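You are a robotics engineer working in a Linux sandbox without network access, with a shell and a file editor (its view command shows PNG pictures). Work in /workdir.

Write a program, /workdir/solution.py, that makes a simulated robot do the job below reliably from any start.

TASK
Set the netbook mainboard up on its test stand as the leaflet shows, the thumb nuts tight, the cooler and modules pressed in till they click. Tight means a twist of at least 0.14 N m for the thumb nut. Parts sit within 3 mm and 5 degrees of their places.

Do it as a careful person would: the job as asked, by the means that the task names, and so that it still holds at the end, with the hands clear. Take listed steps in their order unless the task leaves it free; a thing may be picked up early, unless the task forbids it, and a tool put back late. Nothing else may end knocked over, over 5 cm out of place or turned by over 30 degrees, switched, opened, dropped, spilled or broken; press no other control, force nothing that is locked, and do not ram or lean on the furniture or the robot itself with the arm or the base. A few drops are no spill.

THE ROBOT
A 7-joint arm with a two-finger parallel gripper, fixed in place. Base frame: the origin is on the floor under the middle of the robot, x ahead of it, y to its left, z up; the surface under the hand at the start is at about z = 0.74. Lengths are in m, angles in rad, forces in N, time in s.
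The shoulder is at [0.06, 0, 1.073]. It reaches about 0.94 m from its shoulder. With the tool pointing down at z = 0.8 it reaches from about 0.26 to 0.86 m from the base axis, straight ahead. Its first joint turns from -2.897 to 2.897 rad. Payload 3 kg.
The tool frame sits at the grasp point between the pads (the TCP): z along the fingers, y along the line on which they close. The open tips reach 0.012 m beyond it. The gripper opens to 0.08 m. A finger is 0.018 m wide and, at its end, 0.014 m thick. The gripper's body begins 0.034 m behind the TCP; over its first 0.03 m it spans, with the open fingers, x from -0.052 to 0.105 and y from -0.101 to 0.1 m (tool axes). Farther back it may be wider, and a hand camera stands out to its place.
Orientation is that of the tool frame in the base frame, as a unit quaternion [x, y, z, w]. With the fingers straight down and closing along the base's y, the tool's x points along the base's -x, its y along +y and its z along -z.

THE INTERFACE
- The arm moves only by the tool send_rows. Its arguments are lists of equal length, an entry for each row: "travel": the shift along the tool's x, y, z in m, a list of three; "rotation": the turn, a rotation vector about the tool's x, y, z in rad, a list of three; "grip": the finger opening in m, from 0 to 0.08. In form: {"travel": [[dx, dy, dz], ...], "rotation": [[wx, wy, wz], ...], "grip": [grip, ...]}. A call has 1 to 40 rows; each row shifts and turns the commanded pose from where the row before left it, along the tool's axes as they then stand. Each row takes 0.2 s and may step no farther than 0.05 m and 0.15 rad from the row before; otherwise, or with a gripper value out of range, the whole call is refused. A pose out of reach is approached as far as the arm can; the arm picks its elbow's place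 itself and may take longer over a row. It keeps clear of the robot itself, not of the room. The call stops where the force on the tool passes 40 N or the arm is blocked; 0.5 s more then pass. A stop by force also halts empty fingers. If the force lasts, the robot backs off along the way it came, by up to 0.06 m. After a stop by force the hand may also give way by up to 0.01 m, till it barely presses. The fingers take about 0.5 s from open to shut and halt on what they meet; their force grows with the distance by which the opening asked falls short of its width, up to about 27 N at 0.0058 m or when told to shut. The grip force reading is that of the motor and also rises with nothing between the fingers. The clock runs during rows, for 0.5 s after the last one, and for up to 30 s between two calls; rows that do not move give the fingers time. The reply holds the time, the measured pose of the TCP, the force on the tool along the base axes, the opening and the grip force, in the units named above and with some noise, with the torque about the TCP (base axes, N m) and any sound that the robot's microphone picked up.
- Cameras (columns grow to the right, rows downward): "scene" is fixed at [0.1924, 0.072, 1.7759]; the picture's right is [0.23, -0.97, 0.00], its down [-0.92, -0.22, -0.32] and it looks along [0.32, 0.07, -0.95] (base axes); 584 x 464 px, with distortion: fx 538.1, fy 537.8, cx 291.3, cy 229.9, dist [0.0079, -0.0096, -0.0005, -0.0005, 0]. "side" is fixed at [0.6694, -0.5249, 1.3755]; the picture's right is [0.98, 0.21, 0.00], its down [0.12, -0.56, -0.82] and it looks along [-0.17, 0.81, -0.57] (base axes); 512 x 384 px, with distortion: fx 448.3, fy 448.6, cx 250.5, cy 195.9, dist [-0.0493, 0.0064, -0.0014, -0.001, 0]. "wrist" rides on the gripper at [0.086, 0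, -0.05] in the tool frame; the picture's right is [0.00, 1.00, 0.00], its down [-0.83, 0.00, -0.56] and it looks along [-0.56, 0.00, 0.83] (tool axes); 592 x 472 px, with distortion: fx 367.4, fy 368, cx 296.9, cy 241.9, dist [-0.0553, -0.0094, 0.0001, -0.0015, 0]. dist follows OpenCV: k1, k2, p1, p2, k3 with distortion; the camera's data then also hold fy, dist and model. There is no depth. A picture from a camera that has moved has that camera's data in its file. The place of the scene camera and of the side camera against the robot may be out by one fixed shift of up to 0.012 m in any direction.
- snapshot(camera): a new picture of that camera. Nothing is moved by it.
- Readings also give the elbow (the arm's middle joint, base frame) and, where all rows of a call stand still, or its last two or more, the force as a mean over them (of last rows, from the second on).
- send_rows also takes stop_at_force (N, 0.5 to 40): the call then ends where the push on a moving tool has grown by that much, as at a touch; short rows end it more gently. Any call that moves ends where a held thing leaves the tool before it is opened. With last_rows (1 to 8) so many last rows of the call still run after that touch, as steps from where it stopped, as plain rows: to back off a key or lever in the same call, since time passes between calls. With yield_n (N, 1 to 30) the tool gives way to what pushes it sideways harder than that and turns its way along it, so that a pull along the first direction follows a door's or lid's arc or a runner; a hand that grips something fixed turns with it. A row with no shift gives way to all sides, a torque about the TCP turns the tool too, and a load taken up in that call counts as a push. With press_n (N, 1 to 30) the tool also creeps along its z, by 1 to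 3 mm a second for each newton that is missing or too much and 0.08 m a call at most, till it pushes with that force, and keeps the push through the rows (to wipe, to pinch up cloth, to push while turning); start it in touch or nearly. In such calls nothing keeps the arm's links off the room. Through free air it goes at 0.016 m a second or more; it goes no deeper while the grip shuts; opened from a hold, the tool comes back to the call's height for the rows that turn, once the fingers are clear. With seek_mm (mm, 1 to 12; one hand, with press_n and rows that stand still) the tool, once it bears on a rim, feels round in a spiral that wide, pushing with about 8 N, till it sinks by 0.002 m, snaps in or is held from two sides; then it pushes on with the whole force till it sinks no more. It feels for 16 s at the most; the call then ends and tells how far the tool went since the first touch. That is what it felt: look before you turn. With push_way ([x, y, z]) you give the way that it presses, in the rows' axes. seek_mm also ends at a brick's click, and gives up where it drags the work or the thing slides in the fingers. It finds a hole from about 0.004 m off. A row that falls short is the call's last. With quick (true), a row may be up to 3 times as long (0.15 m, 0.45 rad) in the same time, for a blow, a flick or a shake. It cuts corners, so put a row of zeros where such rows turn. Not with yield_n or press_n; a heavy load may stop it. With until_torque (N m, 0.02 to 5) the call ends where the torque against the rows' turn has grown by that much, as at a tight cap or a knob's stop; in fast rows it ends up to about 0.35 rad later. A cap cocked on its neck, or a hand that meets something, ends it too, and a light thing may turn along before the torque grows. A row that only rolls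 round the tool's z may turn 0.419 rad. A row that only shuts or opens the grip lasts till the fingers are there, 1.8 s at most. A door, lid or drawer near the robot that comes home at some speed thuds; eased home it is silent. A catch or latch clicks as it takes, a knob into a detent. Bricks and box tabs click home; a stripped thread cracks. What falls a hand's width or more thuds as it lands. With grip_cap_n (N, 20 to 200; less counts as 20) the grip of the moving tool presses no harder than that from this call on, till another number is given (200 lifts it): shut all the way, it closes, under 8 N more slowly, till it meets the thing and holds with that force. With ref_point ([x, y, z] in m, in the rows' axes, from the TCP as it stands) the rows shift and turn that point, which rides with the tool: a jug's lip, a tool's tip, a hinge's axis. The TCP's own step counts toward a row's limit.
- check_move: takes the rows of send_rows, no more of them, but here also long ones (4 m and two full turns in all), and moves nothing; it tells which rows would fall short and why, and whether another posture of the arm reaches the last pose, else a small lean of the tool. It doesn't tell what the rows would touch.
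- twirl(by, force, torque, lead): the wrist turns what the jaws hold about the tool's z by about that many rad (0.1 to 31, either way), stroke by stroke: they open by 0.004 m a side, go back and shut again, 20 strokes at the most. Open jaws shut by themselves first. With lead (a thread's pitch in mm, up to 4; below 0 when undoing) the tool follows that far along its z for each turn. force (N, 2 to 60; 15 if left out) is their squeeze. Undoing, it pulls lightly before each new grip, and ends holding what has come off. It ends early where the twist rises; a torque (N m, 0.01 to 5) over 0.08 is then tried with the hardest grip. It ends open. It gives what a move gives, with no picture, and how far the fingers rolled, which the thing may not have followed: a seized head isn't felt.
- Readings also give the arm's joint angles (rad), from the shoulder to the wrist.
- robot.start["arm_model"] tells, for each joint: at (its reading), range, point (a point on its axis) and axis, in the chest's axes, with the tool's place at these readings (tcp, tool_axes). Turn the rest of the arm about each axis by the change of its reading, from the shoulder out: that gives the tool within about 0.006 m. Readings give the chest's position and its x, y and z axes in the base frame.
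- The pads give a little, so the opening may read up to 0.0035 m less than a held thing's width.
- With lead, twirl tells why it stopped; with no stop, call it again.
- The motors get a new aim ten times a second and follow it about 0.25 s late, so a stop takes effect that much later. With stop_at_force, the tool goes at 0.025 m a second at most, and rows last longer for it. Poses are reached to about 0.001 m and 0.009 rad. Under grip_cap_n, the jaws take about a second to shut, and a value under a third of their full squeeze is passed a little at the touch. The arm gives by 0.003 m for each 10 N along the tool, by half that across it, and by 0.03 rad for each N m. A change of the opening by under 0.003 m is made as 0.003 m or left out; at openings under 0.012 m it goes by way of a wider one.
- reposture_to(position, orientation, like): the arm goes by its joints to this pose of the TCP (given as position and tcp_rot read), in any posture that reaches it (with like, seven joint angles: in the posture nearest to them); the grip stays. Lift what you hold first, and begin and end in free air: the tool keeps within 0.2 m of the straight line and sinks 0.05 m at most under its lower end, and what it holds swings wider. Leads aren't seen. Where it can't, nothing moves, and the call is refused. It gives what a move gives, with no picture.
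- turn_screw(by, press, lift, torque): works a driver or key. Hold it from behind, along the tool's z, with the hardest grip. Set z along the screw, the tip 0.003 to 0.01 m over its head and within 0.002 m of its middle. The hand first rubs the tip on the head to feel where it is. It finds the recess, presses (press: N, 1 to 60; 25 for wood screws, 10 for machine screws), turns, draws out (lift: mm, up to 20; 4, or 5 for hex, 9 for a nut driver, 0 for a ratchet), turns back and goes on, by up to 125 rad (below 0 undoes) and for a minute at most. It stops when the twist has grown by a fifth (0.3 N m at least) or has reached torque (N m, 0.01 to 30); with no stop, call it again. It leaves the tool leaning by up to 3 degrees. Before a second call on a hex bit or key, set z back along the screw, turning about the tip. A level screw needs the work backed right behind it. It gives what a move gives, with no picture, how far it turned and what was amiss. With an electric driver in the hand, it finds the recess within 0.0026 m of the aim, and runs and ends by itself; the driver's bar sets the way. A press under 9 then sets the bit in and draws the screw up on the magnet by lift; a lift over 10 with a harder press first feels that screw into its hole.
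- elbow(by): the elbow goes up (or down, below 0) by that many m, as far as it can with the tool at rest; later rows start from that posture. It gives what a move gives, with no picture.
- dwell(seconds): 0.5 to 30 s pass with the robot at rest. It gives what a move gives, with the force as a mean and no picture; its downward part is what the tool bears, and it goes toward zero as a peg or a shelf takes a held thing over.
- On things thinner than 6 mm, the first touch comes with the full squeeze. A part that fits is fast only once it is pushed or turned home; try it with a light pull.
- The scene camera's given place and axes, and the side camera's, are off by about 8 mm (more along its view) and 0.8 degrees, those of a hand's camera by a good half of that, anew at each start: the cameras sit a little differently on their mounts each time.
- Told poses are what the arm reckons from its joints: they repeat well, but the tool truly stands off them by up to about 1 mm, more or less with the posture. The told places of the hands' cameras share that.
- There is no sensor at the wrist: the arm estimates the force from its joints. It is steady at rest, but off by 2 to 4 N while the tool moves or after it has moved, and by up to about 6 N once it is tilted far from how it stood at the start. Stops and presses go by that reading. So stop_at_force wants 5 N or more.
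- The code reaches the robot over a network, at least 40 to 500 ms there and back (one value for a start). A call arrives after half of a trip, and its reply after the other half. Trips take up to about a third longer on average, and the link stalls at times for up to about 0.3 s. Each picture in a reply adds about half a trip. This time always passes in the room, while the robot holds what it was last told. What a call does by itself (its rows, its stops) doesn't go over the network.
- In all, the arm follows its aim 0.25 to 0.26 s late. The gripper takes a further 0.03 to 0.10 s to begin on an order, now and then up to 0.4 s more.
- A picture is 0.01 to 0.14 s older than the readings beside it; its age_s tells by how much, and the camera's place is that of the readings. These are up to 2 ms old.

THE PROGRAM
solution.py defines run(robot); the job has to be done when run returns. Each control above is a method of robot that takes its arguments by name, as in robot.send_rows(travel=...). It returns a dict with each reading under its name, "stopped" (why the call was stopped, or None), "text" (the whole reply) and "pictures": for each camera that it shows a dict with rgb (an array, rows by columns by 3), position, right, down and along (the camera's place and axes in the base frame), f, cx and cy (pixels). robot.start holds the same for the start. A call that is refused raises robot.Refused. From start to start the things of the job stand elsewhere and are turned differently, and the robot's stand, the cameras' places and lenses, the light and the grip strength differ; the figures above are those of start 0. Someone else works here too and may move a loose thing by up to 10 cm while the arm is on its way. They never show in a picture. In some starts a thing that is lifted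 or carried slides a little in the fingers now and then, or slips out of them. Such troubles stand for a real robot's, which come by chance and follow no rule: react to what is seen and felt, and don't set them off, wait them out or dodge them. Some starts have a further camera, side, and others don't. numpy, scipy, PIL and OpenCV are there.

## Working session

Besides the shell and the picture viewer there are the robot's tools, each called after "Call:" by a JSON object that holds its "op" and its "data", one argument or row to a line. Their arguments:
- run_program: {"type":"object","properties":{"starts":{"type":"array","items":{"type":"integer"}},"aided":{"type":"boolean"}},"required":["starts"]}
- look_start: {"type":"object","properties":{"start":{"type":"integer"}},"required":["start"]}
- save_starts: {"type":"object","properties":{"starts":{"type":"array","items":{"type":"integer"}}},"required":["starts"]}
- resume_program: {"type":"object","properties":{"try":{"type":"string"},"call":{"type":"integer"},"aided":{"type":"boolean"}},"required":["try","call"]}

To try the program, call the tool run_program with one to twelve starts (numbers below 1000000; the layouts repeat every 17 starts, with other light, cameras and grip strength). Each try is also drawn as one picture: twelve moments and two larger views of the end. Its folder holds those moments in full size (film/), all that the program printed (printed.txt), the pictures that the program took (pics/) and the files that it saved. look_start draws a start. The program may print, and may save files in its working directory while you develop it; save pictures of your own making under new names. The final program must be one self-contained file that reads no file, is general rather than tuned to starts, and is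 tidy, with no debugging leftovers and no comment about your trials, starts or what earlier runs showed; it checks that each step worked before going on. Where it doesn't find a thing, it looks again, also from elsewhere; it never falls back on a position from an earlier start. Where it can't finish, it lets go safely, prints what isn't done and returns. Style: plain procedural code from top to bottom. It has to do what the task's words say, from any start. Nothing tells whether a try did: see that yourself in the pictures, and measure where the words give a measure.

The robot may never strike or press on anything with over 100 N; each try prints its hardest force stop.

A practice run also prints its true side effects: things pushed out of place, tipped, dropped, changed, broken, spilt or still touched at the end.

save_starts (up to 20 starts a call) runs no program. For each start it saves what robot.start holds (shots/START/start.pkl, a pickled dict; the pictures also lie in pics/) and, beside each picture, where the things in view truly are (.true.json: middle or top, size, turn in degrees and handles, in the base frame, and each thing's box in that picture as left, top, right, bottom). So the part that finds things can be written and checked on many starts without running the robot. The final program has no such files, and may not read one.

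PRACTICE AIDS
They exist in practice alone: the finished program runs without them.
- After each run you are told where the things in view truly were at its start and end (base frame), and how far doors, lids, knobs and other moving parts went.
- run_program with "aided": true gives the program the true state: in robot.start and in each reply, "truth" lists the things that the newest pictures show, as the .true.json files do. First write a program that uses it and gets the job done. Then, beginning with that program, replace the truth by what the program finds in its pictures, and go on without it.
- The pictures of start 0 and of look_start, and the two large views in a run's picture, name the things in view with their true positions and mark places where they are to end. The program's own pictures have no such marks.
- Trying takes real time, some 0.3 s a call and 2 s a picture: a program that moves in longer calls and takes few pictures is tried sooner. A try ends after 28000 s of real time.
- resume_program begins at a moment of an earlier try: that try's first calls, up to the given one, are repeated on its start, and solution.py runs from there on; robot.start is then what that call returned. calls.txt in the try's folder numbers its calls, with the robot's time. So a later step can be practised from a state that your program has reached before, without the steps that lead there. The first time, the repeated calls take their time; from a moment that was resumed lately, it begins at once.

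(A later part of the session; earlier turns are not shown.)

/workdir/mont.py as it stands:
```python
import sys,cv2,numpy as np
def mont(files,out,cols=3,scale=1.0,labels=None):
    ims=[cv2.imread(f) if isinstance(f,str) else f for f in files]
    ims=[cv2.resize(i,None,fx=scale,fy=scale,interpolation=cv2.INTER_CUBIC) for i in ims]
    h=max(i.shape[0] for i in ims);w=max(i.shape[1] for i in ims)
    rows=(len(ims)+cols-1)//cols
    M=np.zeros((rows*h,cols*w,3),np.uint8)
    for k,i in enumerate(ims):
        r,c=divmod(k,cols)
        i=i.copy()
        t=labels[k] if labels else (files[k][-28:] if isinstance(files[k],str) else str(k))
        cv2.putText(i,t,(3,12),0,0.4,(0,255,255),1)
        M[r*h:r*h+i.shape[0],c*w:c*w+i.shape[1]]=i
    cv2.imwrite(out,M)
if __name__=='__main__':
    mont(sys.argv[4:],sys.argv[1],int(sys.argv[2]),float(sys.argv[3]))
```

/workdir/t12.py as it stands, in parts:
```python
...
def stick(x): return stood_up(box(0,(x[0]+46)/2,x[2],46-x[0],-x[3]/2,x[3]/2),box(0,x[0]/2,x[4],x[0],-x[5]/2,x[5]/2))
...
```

View /workdir/tmp/endA1.png

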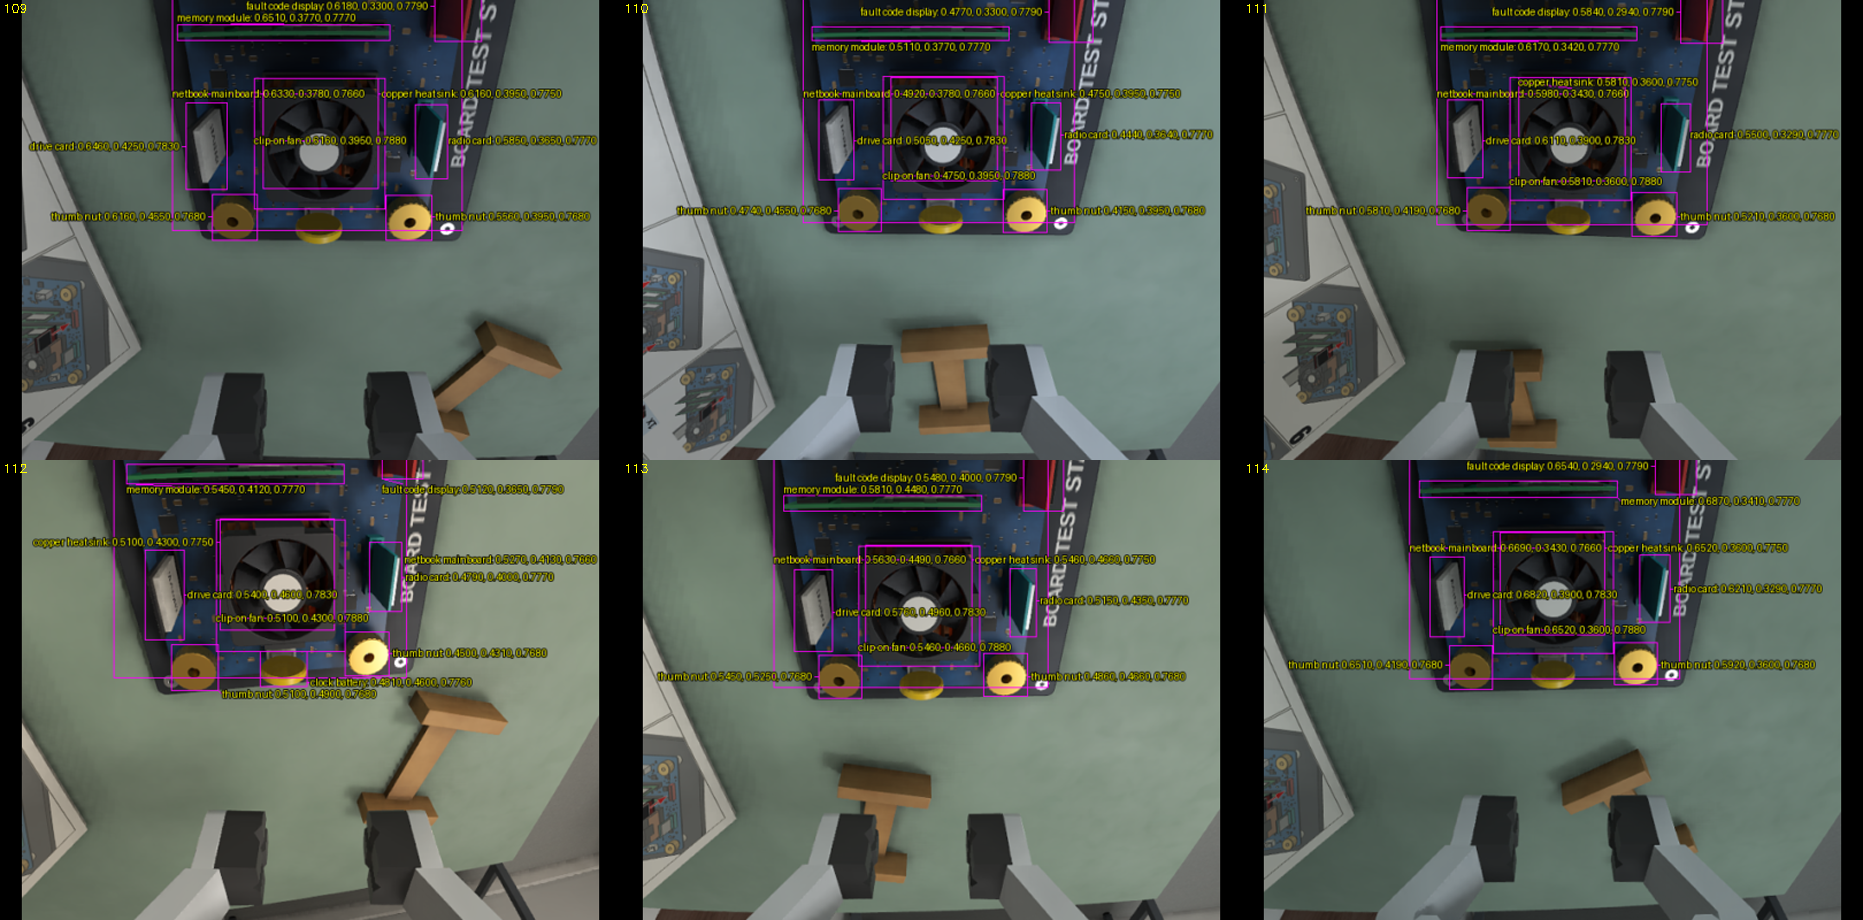

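View /workdir/tmp/endA2.png

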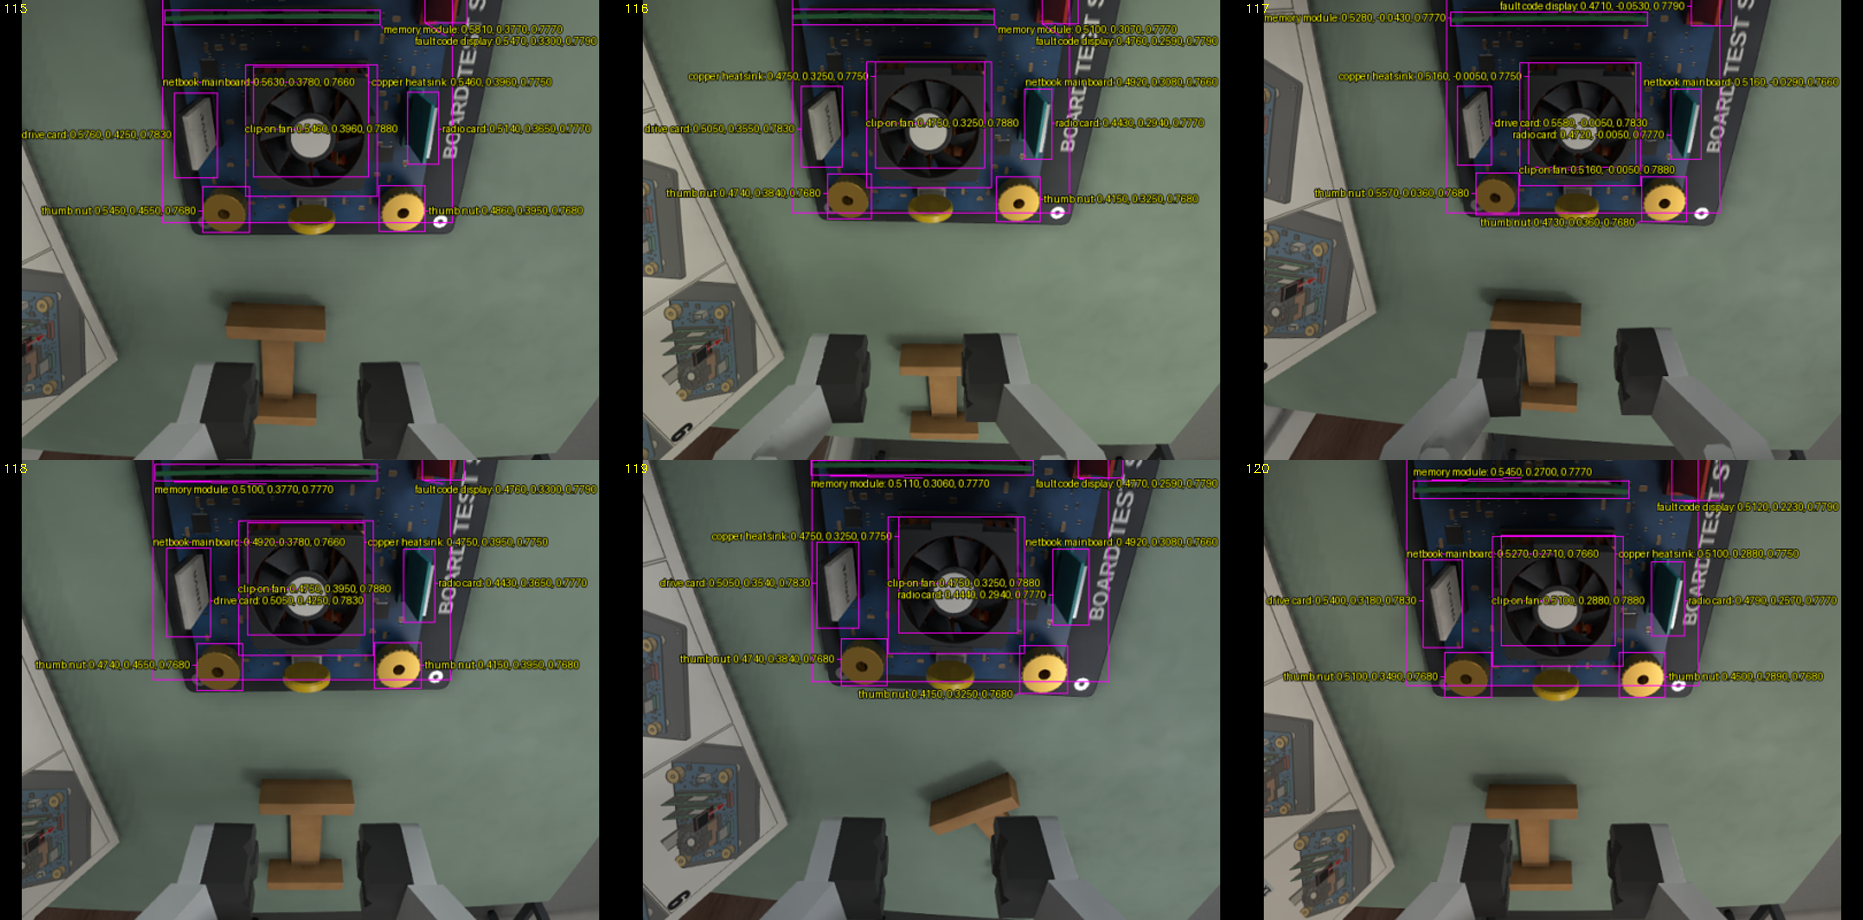

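View /workdir/tmp/endS.png

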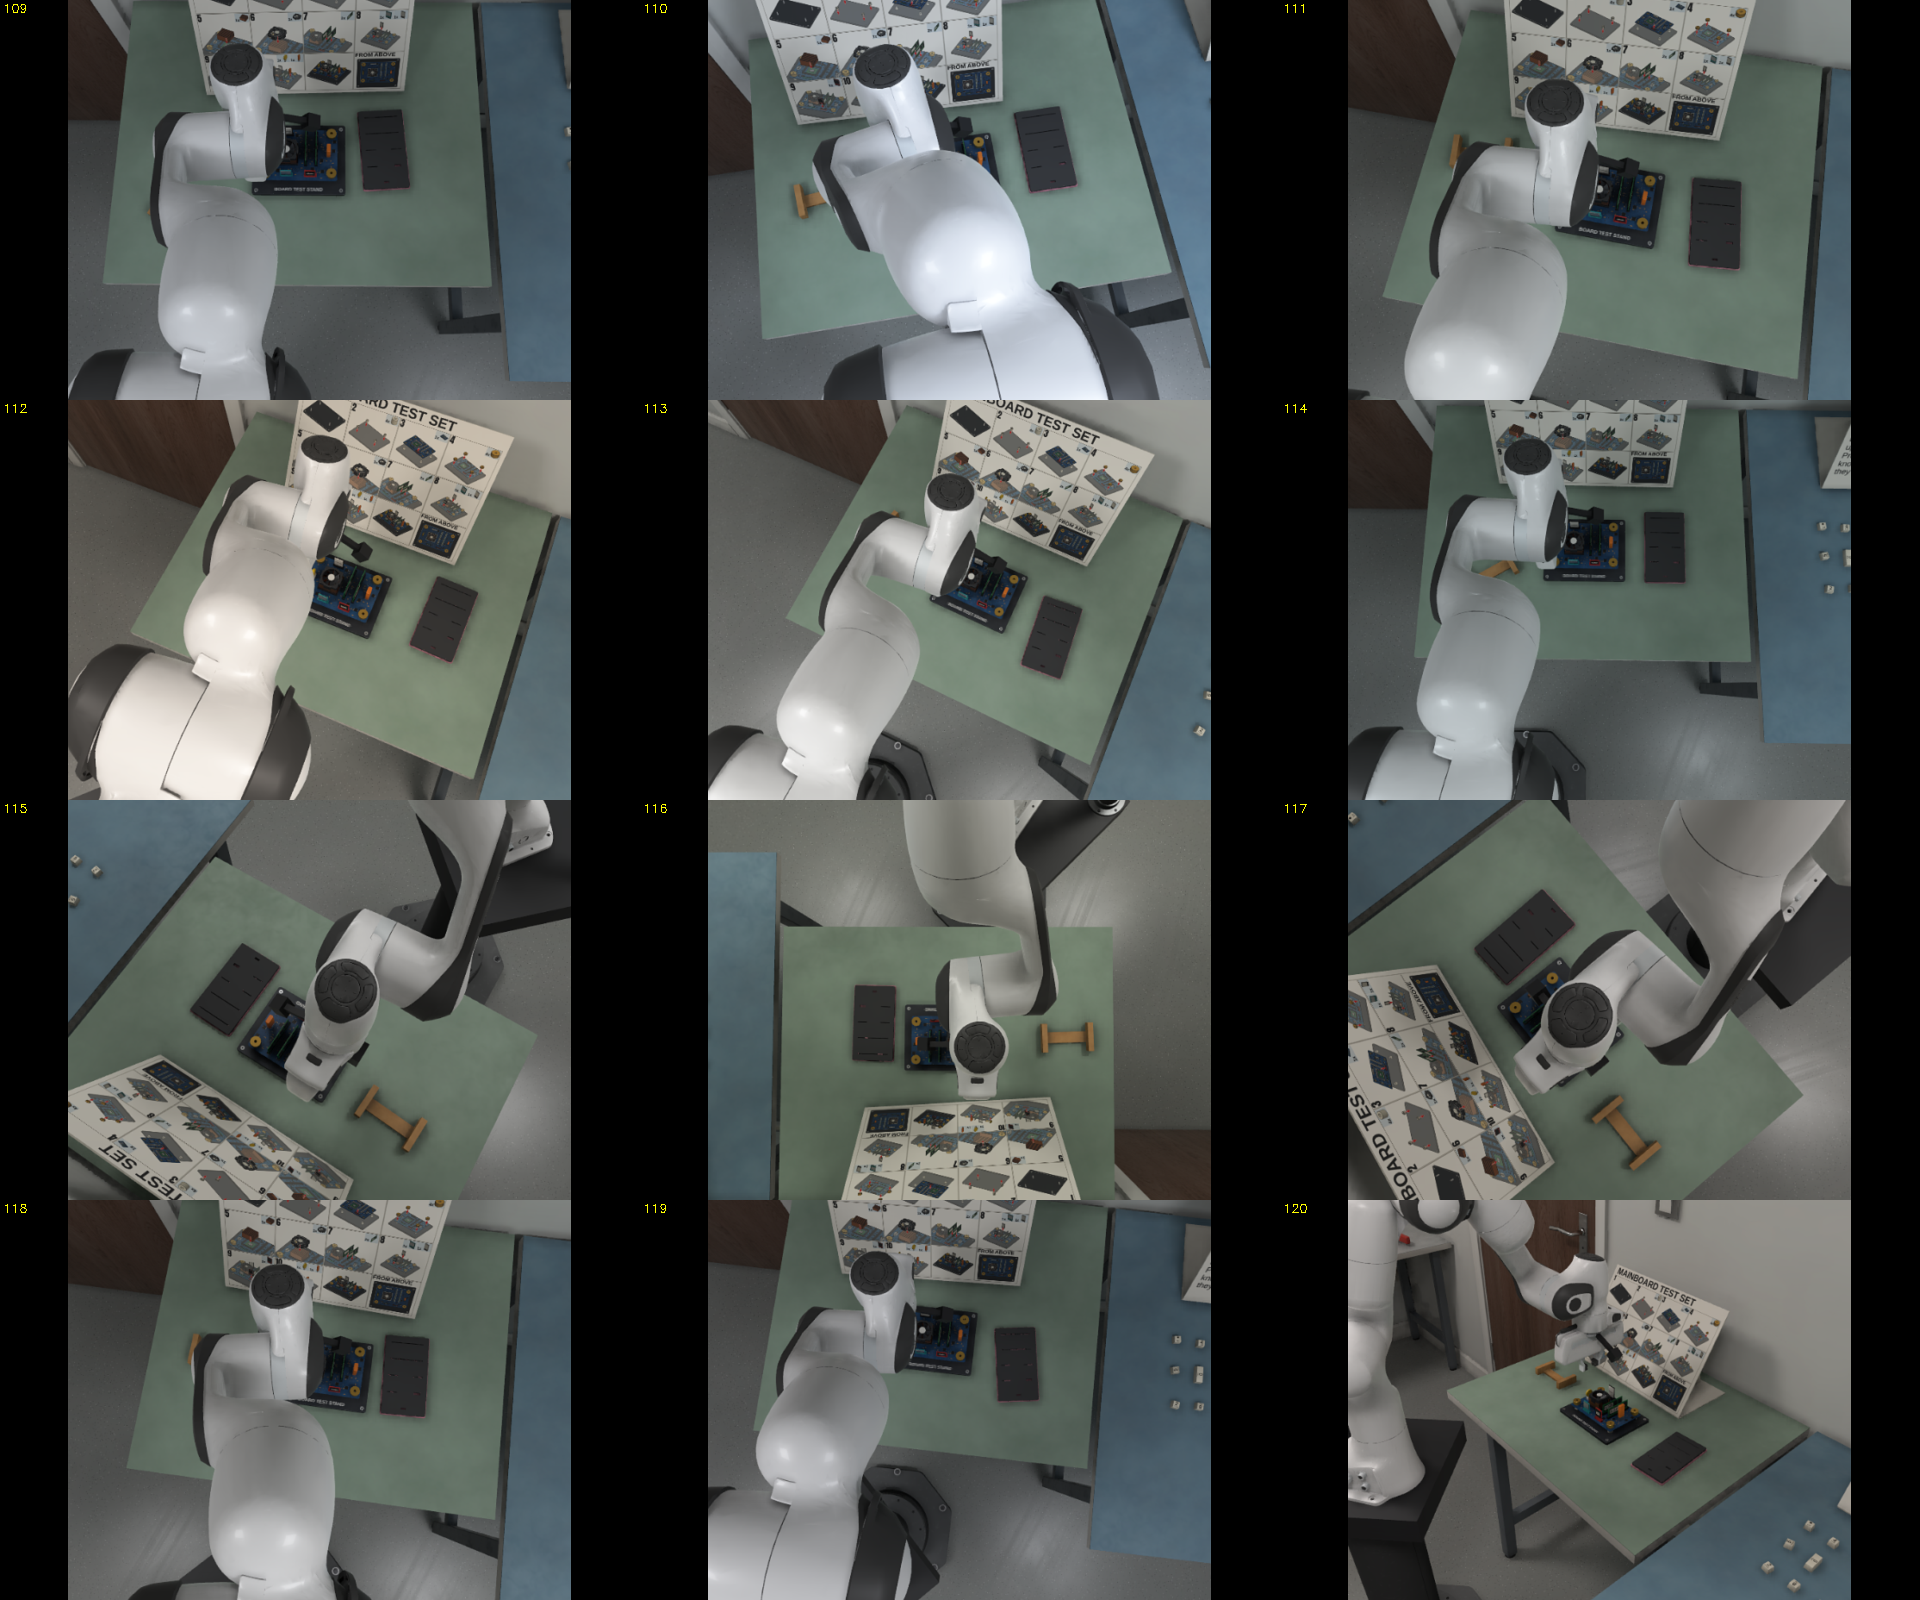

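```bash
cd /workdir && python3 -c "
import cv2,glob,os,numpy as np
from mont import mont
c={109:(328,150),110:(980,160),111:(1646,200),112:(370,592),113:(1004,594),114:(1612,546),115:(272,1020),116:(918,1040),117:(1540,992),118:(350,1368),119:(956,1336),120:(1622,1410)}
M=cv2.imread('tmp/endS.png')
T=[];L=[]
for s,(x,y) in c.items():
    t=M[y-45:y+45,x-50:x+50].astype(float)
    T.append(np.clip(255*(t/255)**0.7,0,255).astype(np.uint8)); L.append(str(s))
mont(T,'tmp/stick.png',4,4.0,L)
"; sed -n '/^def press_home/,/^def /p;/^def plug_in/,/^def /p;/^def tighten/,/^def /p' solution.py; grep -nE 'open\(|pickle|truth|dbg|import ' solution.py
```

```text
def tighten(nut, seat):
    """Runs the nut down, then turns with the full grip till the twist shows that it is tight."""
    def go_to(height):
        point = seat[:3, 3] + height * UP
        set_fingers(25)
        if norm(job.tool[:3, 3] - point) > 10:
            travel(hand_pose(point, bearing(point) + 0.8))
            reach_for(nut, hand_pose(point, bearing(point) + 0.8))
        point[:2] = (point[:2] + job.tool[:2, 3]) / 2
        send(sweep(job.aim, hand_pose(point, bearing(point) + 0.8)))

    for _ in range(10):
        go_to(20 + max((nut.pose - seat)[2, 3], 1.3))
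        if twirl(nut, 10) or (nut.pose - seat)[2, 3] < -0.5:
            go_to(19.5)
            idle = twists(24).mean()
            # The knurl slips through the fingers tooth by tooth, so it is the peaks that count.
            peaks = [np.percentile(twists(0), 85) - idle for _ in range(3)]
            if np.median(peaks) >= 0.17:
                move(shifted(job.aim, 55 * UP), 8)
                return is_seated(nut, seat)
    set_fingers(25)
    return False


def push(floor, force):
def plug_in(seat, rim):
    """Pushes a part into its socket; tells whether it went in."""
    for shift in (0, 1.5, -1.5, 0):
        # The fingers centre the part one way; across that, other places are tried where it meets the rim.
        touch = lower(shifted(seat, shift * unit(job.tool[:3, 0] * [1, 1, 0])), rim)
        floor = job.tool[2, 3] - max(touch, 0) - 3.5
        if touch < rim + 1.5:
            wiggle(seat, rim - 2.5)
        if height_over(seat) < rim - 0.5:
            set_fingers(0)
            push(floor, 14)
        if job.clicked or height_over(seat) < rim - 2.5:
            push(floor, 32)
            if job.clicked or touch > -2.5:
                let_go()
                return True
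            # It went down too far and beside the socket, so it hangs nearer to the camera than it seemed to.
            sight_line = job.hold[:3, 3] - CAMERA
            job.hold = shifted(job.hold, touch * sight_line / sight_line[2])
        move(shifted(job.tool, (rim + 5 - height_over(seat)) * UP), 3)
        bring_over([seat])
    return False


def press_home(thing, seat):
def press_home(thing, seat):
    """Presses with the shut fingers on a part that stands in its socket and has not clicked yet."""
    if not job.clicked:
        set_fingers(0)
        top, points = apply(seat, (0, 0, bounds(thing.name)[1][2] + FINGER_TIP)), obstacles(without=thing)
        poses = [hand_pose(top, heading(seat) + yaw) for yaw in SQUARE]
        pose = max(poses, key=lambda pose: merit(pose, [8], points)[0] - 0.1 * abs(stance(pose) - stance(job.tool))[6])
        travel(pose)
        move(shifted(pose, 12 * UP), 10)
        descend(shifted(pose, -UP), 1.2, 7)
        push(top[2] - 3, 32)
        move(shifted(job.tool, 50 * UP), 8)
    thing.pose = seat
    return job.clicked


# Each step: the part, its place on the mounted board, the turns that look alike, the height of the rim
# that it has to pass, the way to put it on and the way to make sure of it.
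STEPS = ([("spacer", frame(x, y, -14), ROUND, 20.4, slide_on, is_seated) for x, y in STUDS[::-1]]
         + [("board", frame(), (0,), 8.4, slide_on, is_seated)]
         + [("nut", frame(x, y), ROUND, 6.5, start_nut, tighten) for x, y in STUDS[::-1]]
         + [(name, place, turns, rim, plug_in, press_home) for name, place, turns, rim in (
             ("heat sink", frame(-24, 0, 1.5), (0, pi), 6.5),
             ("fan", frame(-24, 0, 18.5), SQUARE, 6),
             ("memory module", frame(14, 12, 0, pi / 2), (0,), 6),
             ("memory module", frame(35, 12, 0, pi / 2), (0,), 6),
             ("drive card", frame(-24, 43), (0,), 6),
             ("radio card", frame(-24, -43), (0,), 6),
             ("fault display", frame(24, -44), (0,), 6),
             ("boot stick", frame(60, 0, 0, pi / 2), (0,), 11),
             ("clock battery", frame(-66, 0, 0, pi / 2), (0,), 6))])


def choose_part(name, seat):
7:from types import SimpleNamespace
9:import cv2
10:import numpy as np
11:from numpy import pi
12:from numpy.linalg import inv, norm
13:from scipy.ndimage import gaussian_filter
14:from scipy.optimize import least_squares
15:from scipy.spatial import ConvexHull
16:from scipy.spatial.transform import Rotation
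```

View /workdir/tmp/stick.png

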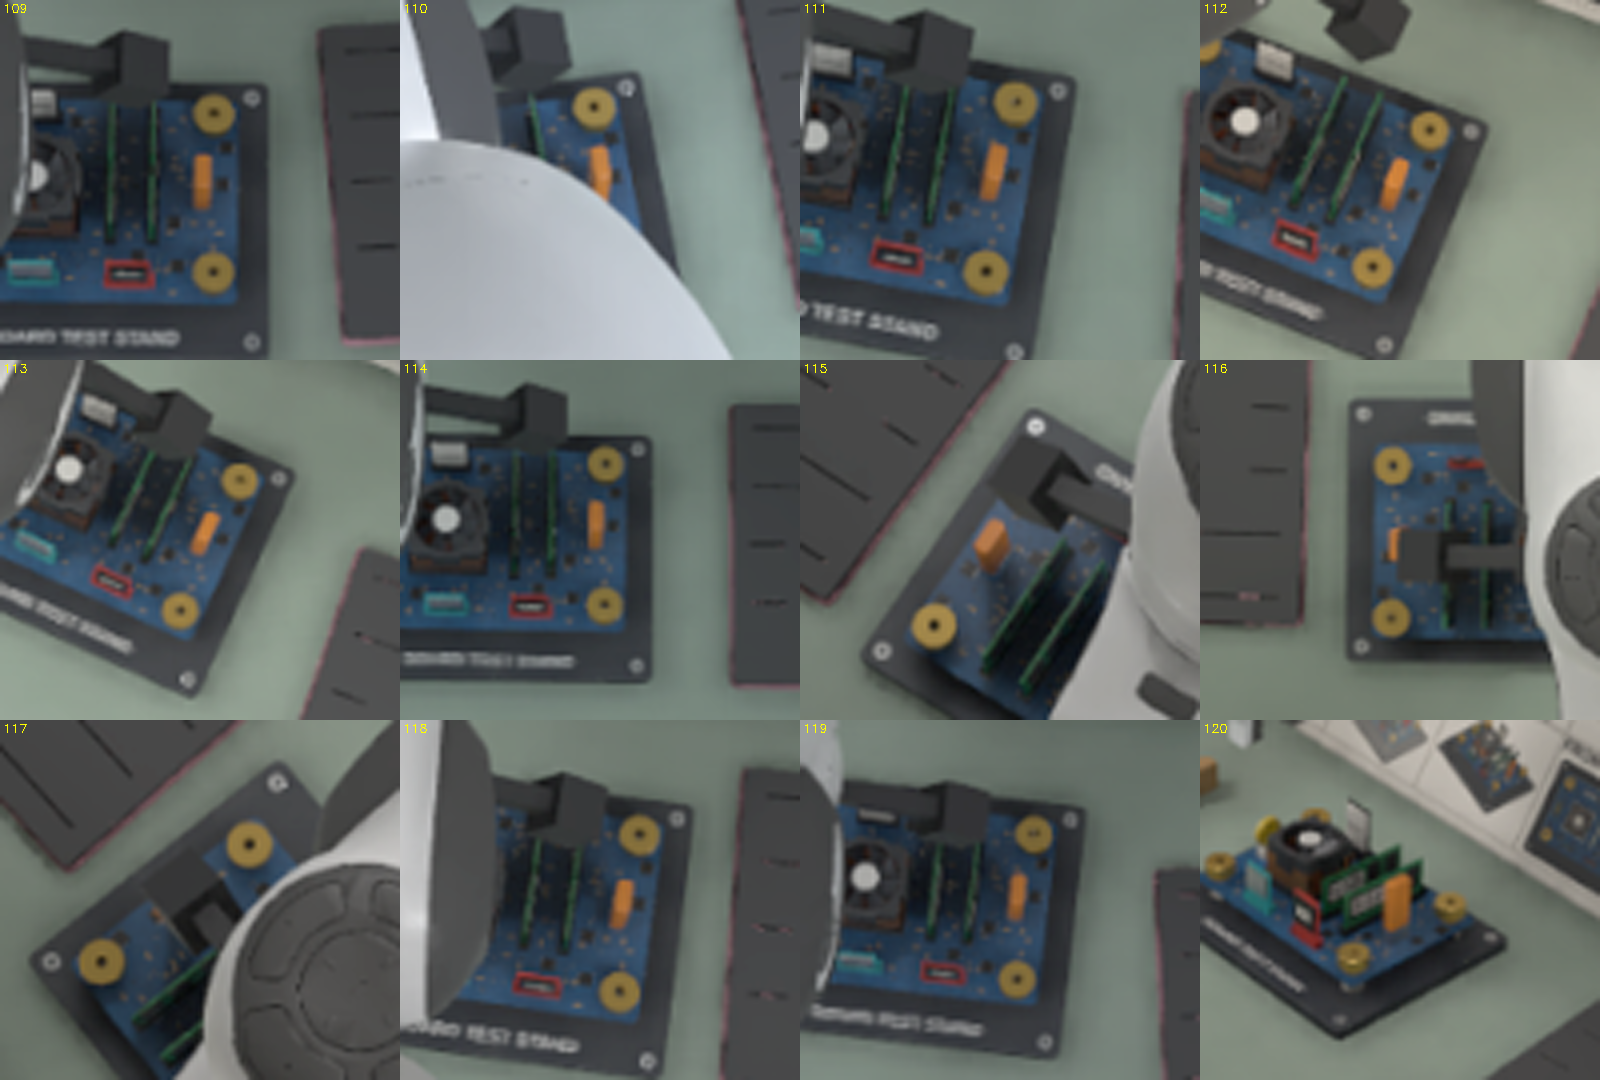

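```bash
cd /workdir && ls runs/034_start117/film && python3 -c "
import cv2
from mont import mont
f=cv2.imread('runs/034_start117/film.png')
ims=[cv2.imread('runs/034_start117/pics/%s_wrist.png'%n) for n in (896,915,922)]+[f[600:1000,60:580]]
mont(ims,'tmp/s117.png',2,1.3,['896','915','922','end'])
"
```

```text
00_0s.png
01_34s.png
02_86s.png
03_123s.png
04_175s.png
05_271s.png
06_565s.png
07_799s.png
08_1139s.png
09_1363s.png
10_1617s.png
11_1859s.png
```

View /workdir/tmp/s117.png

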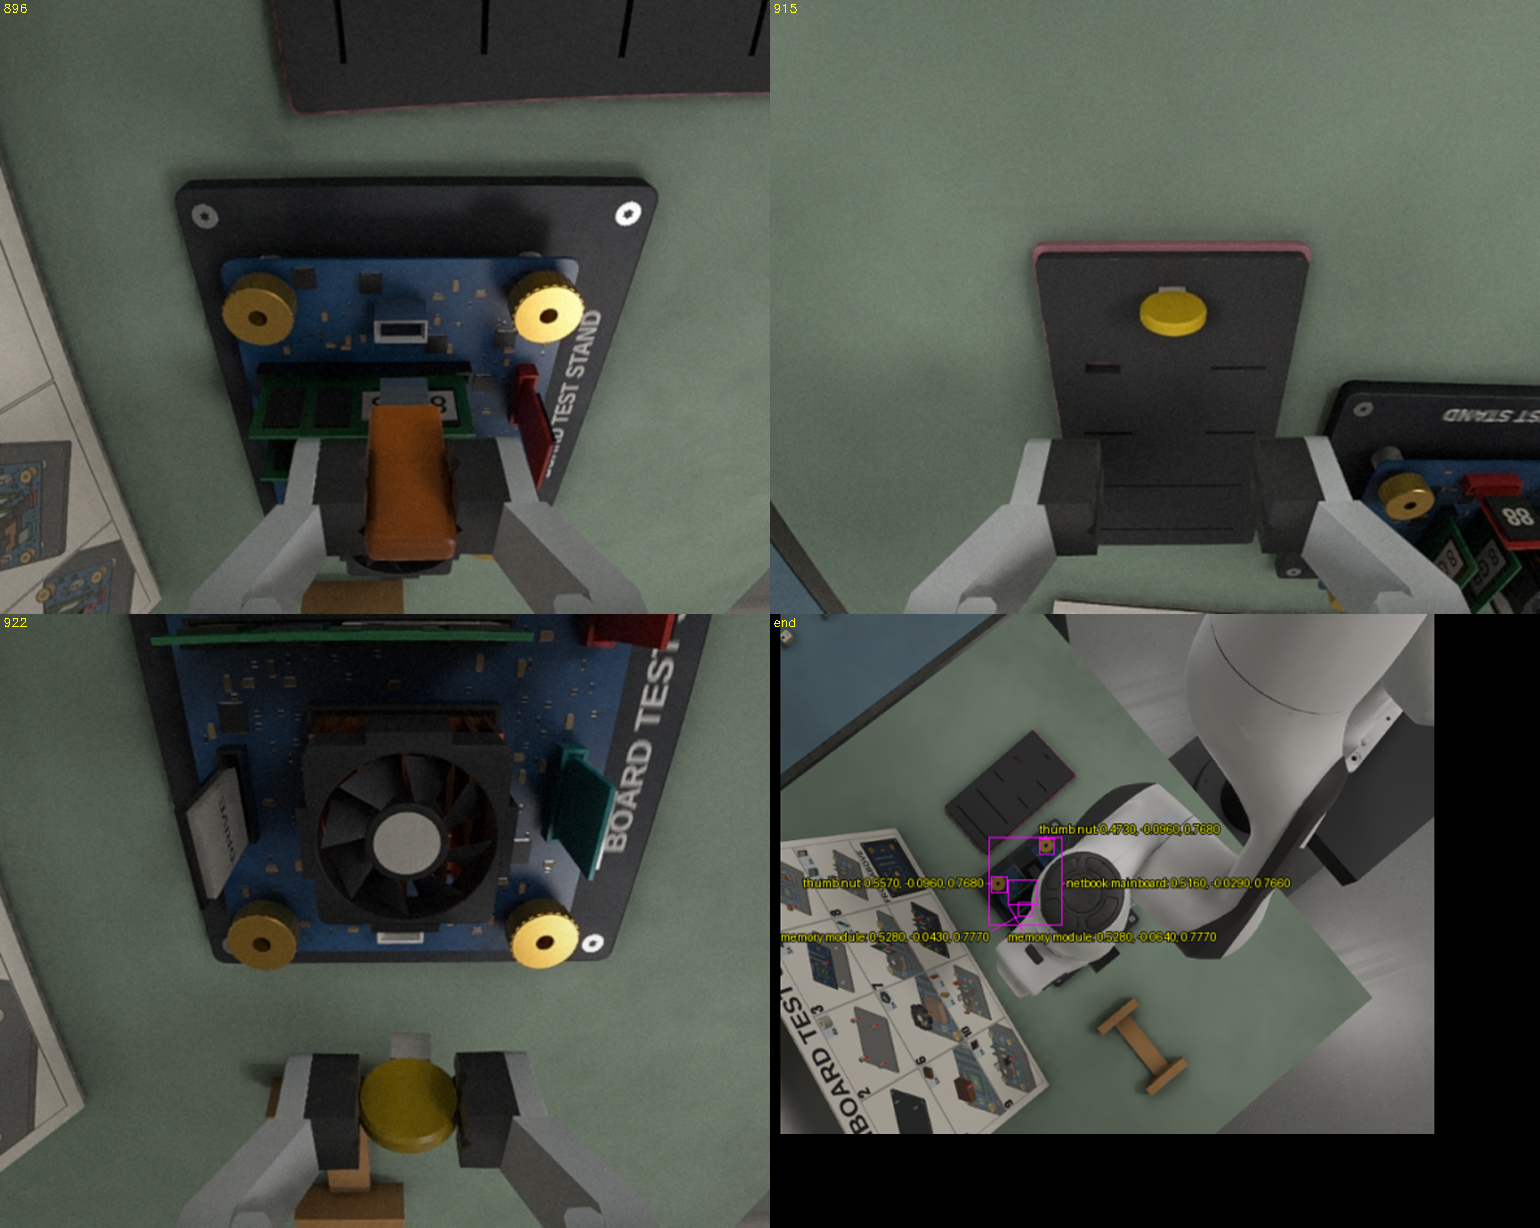

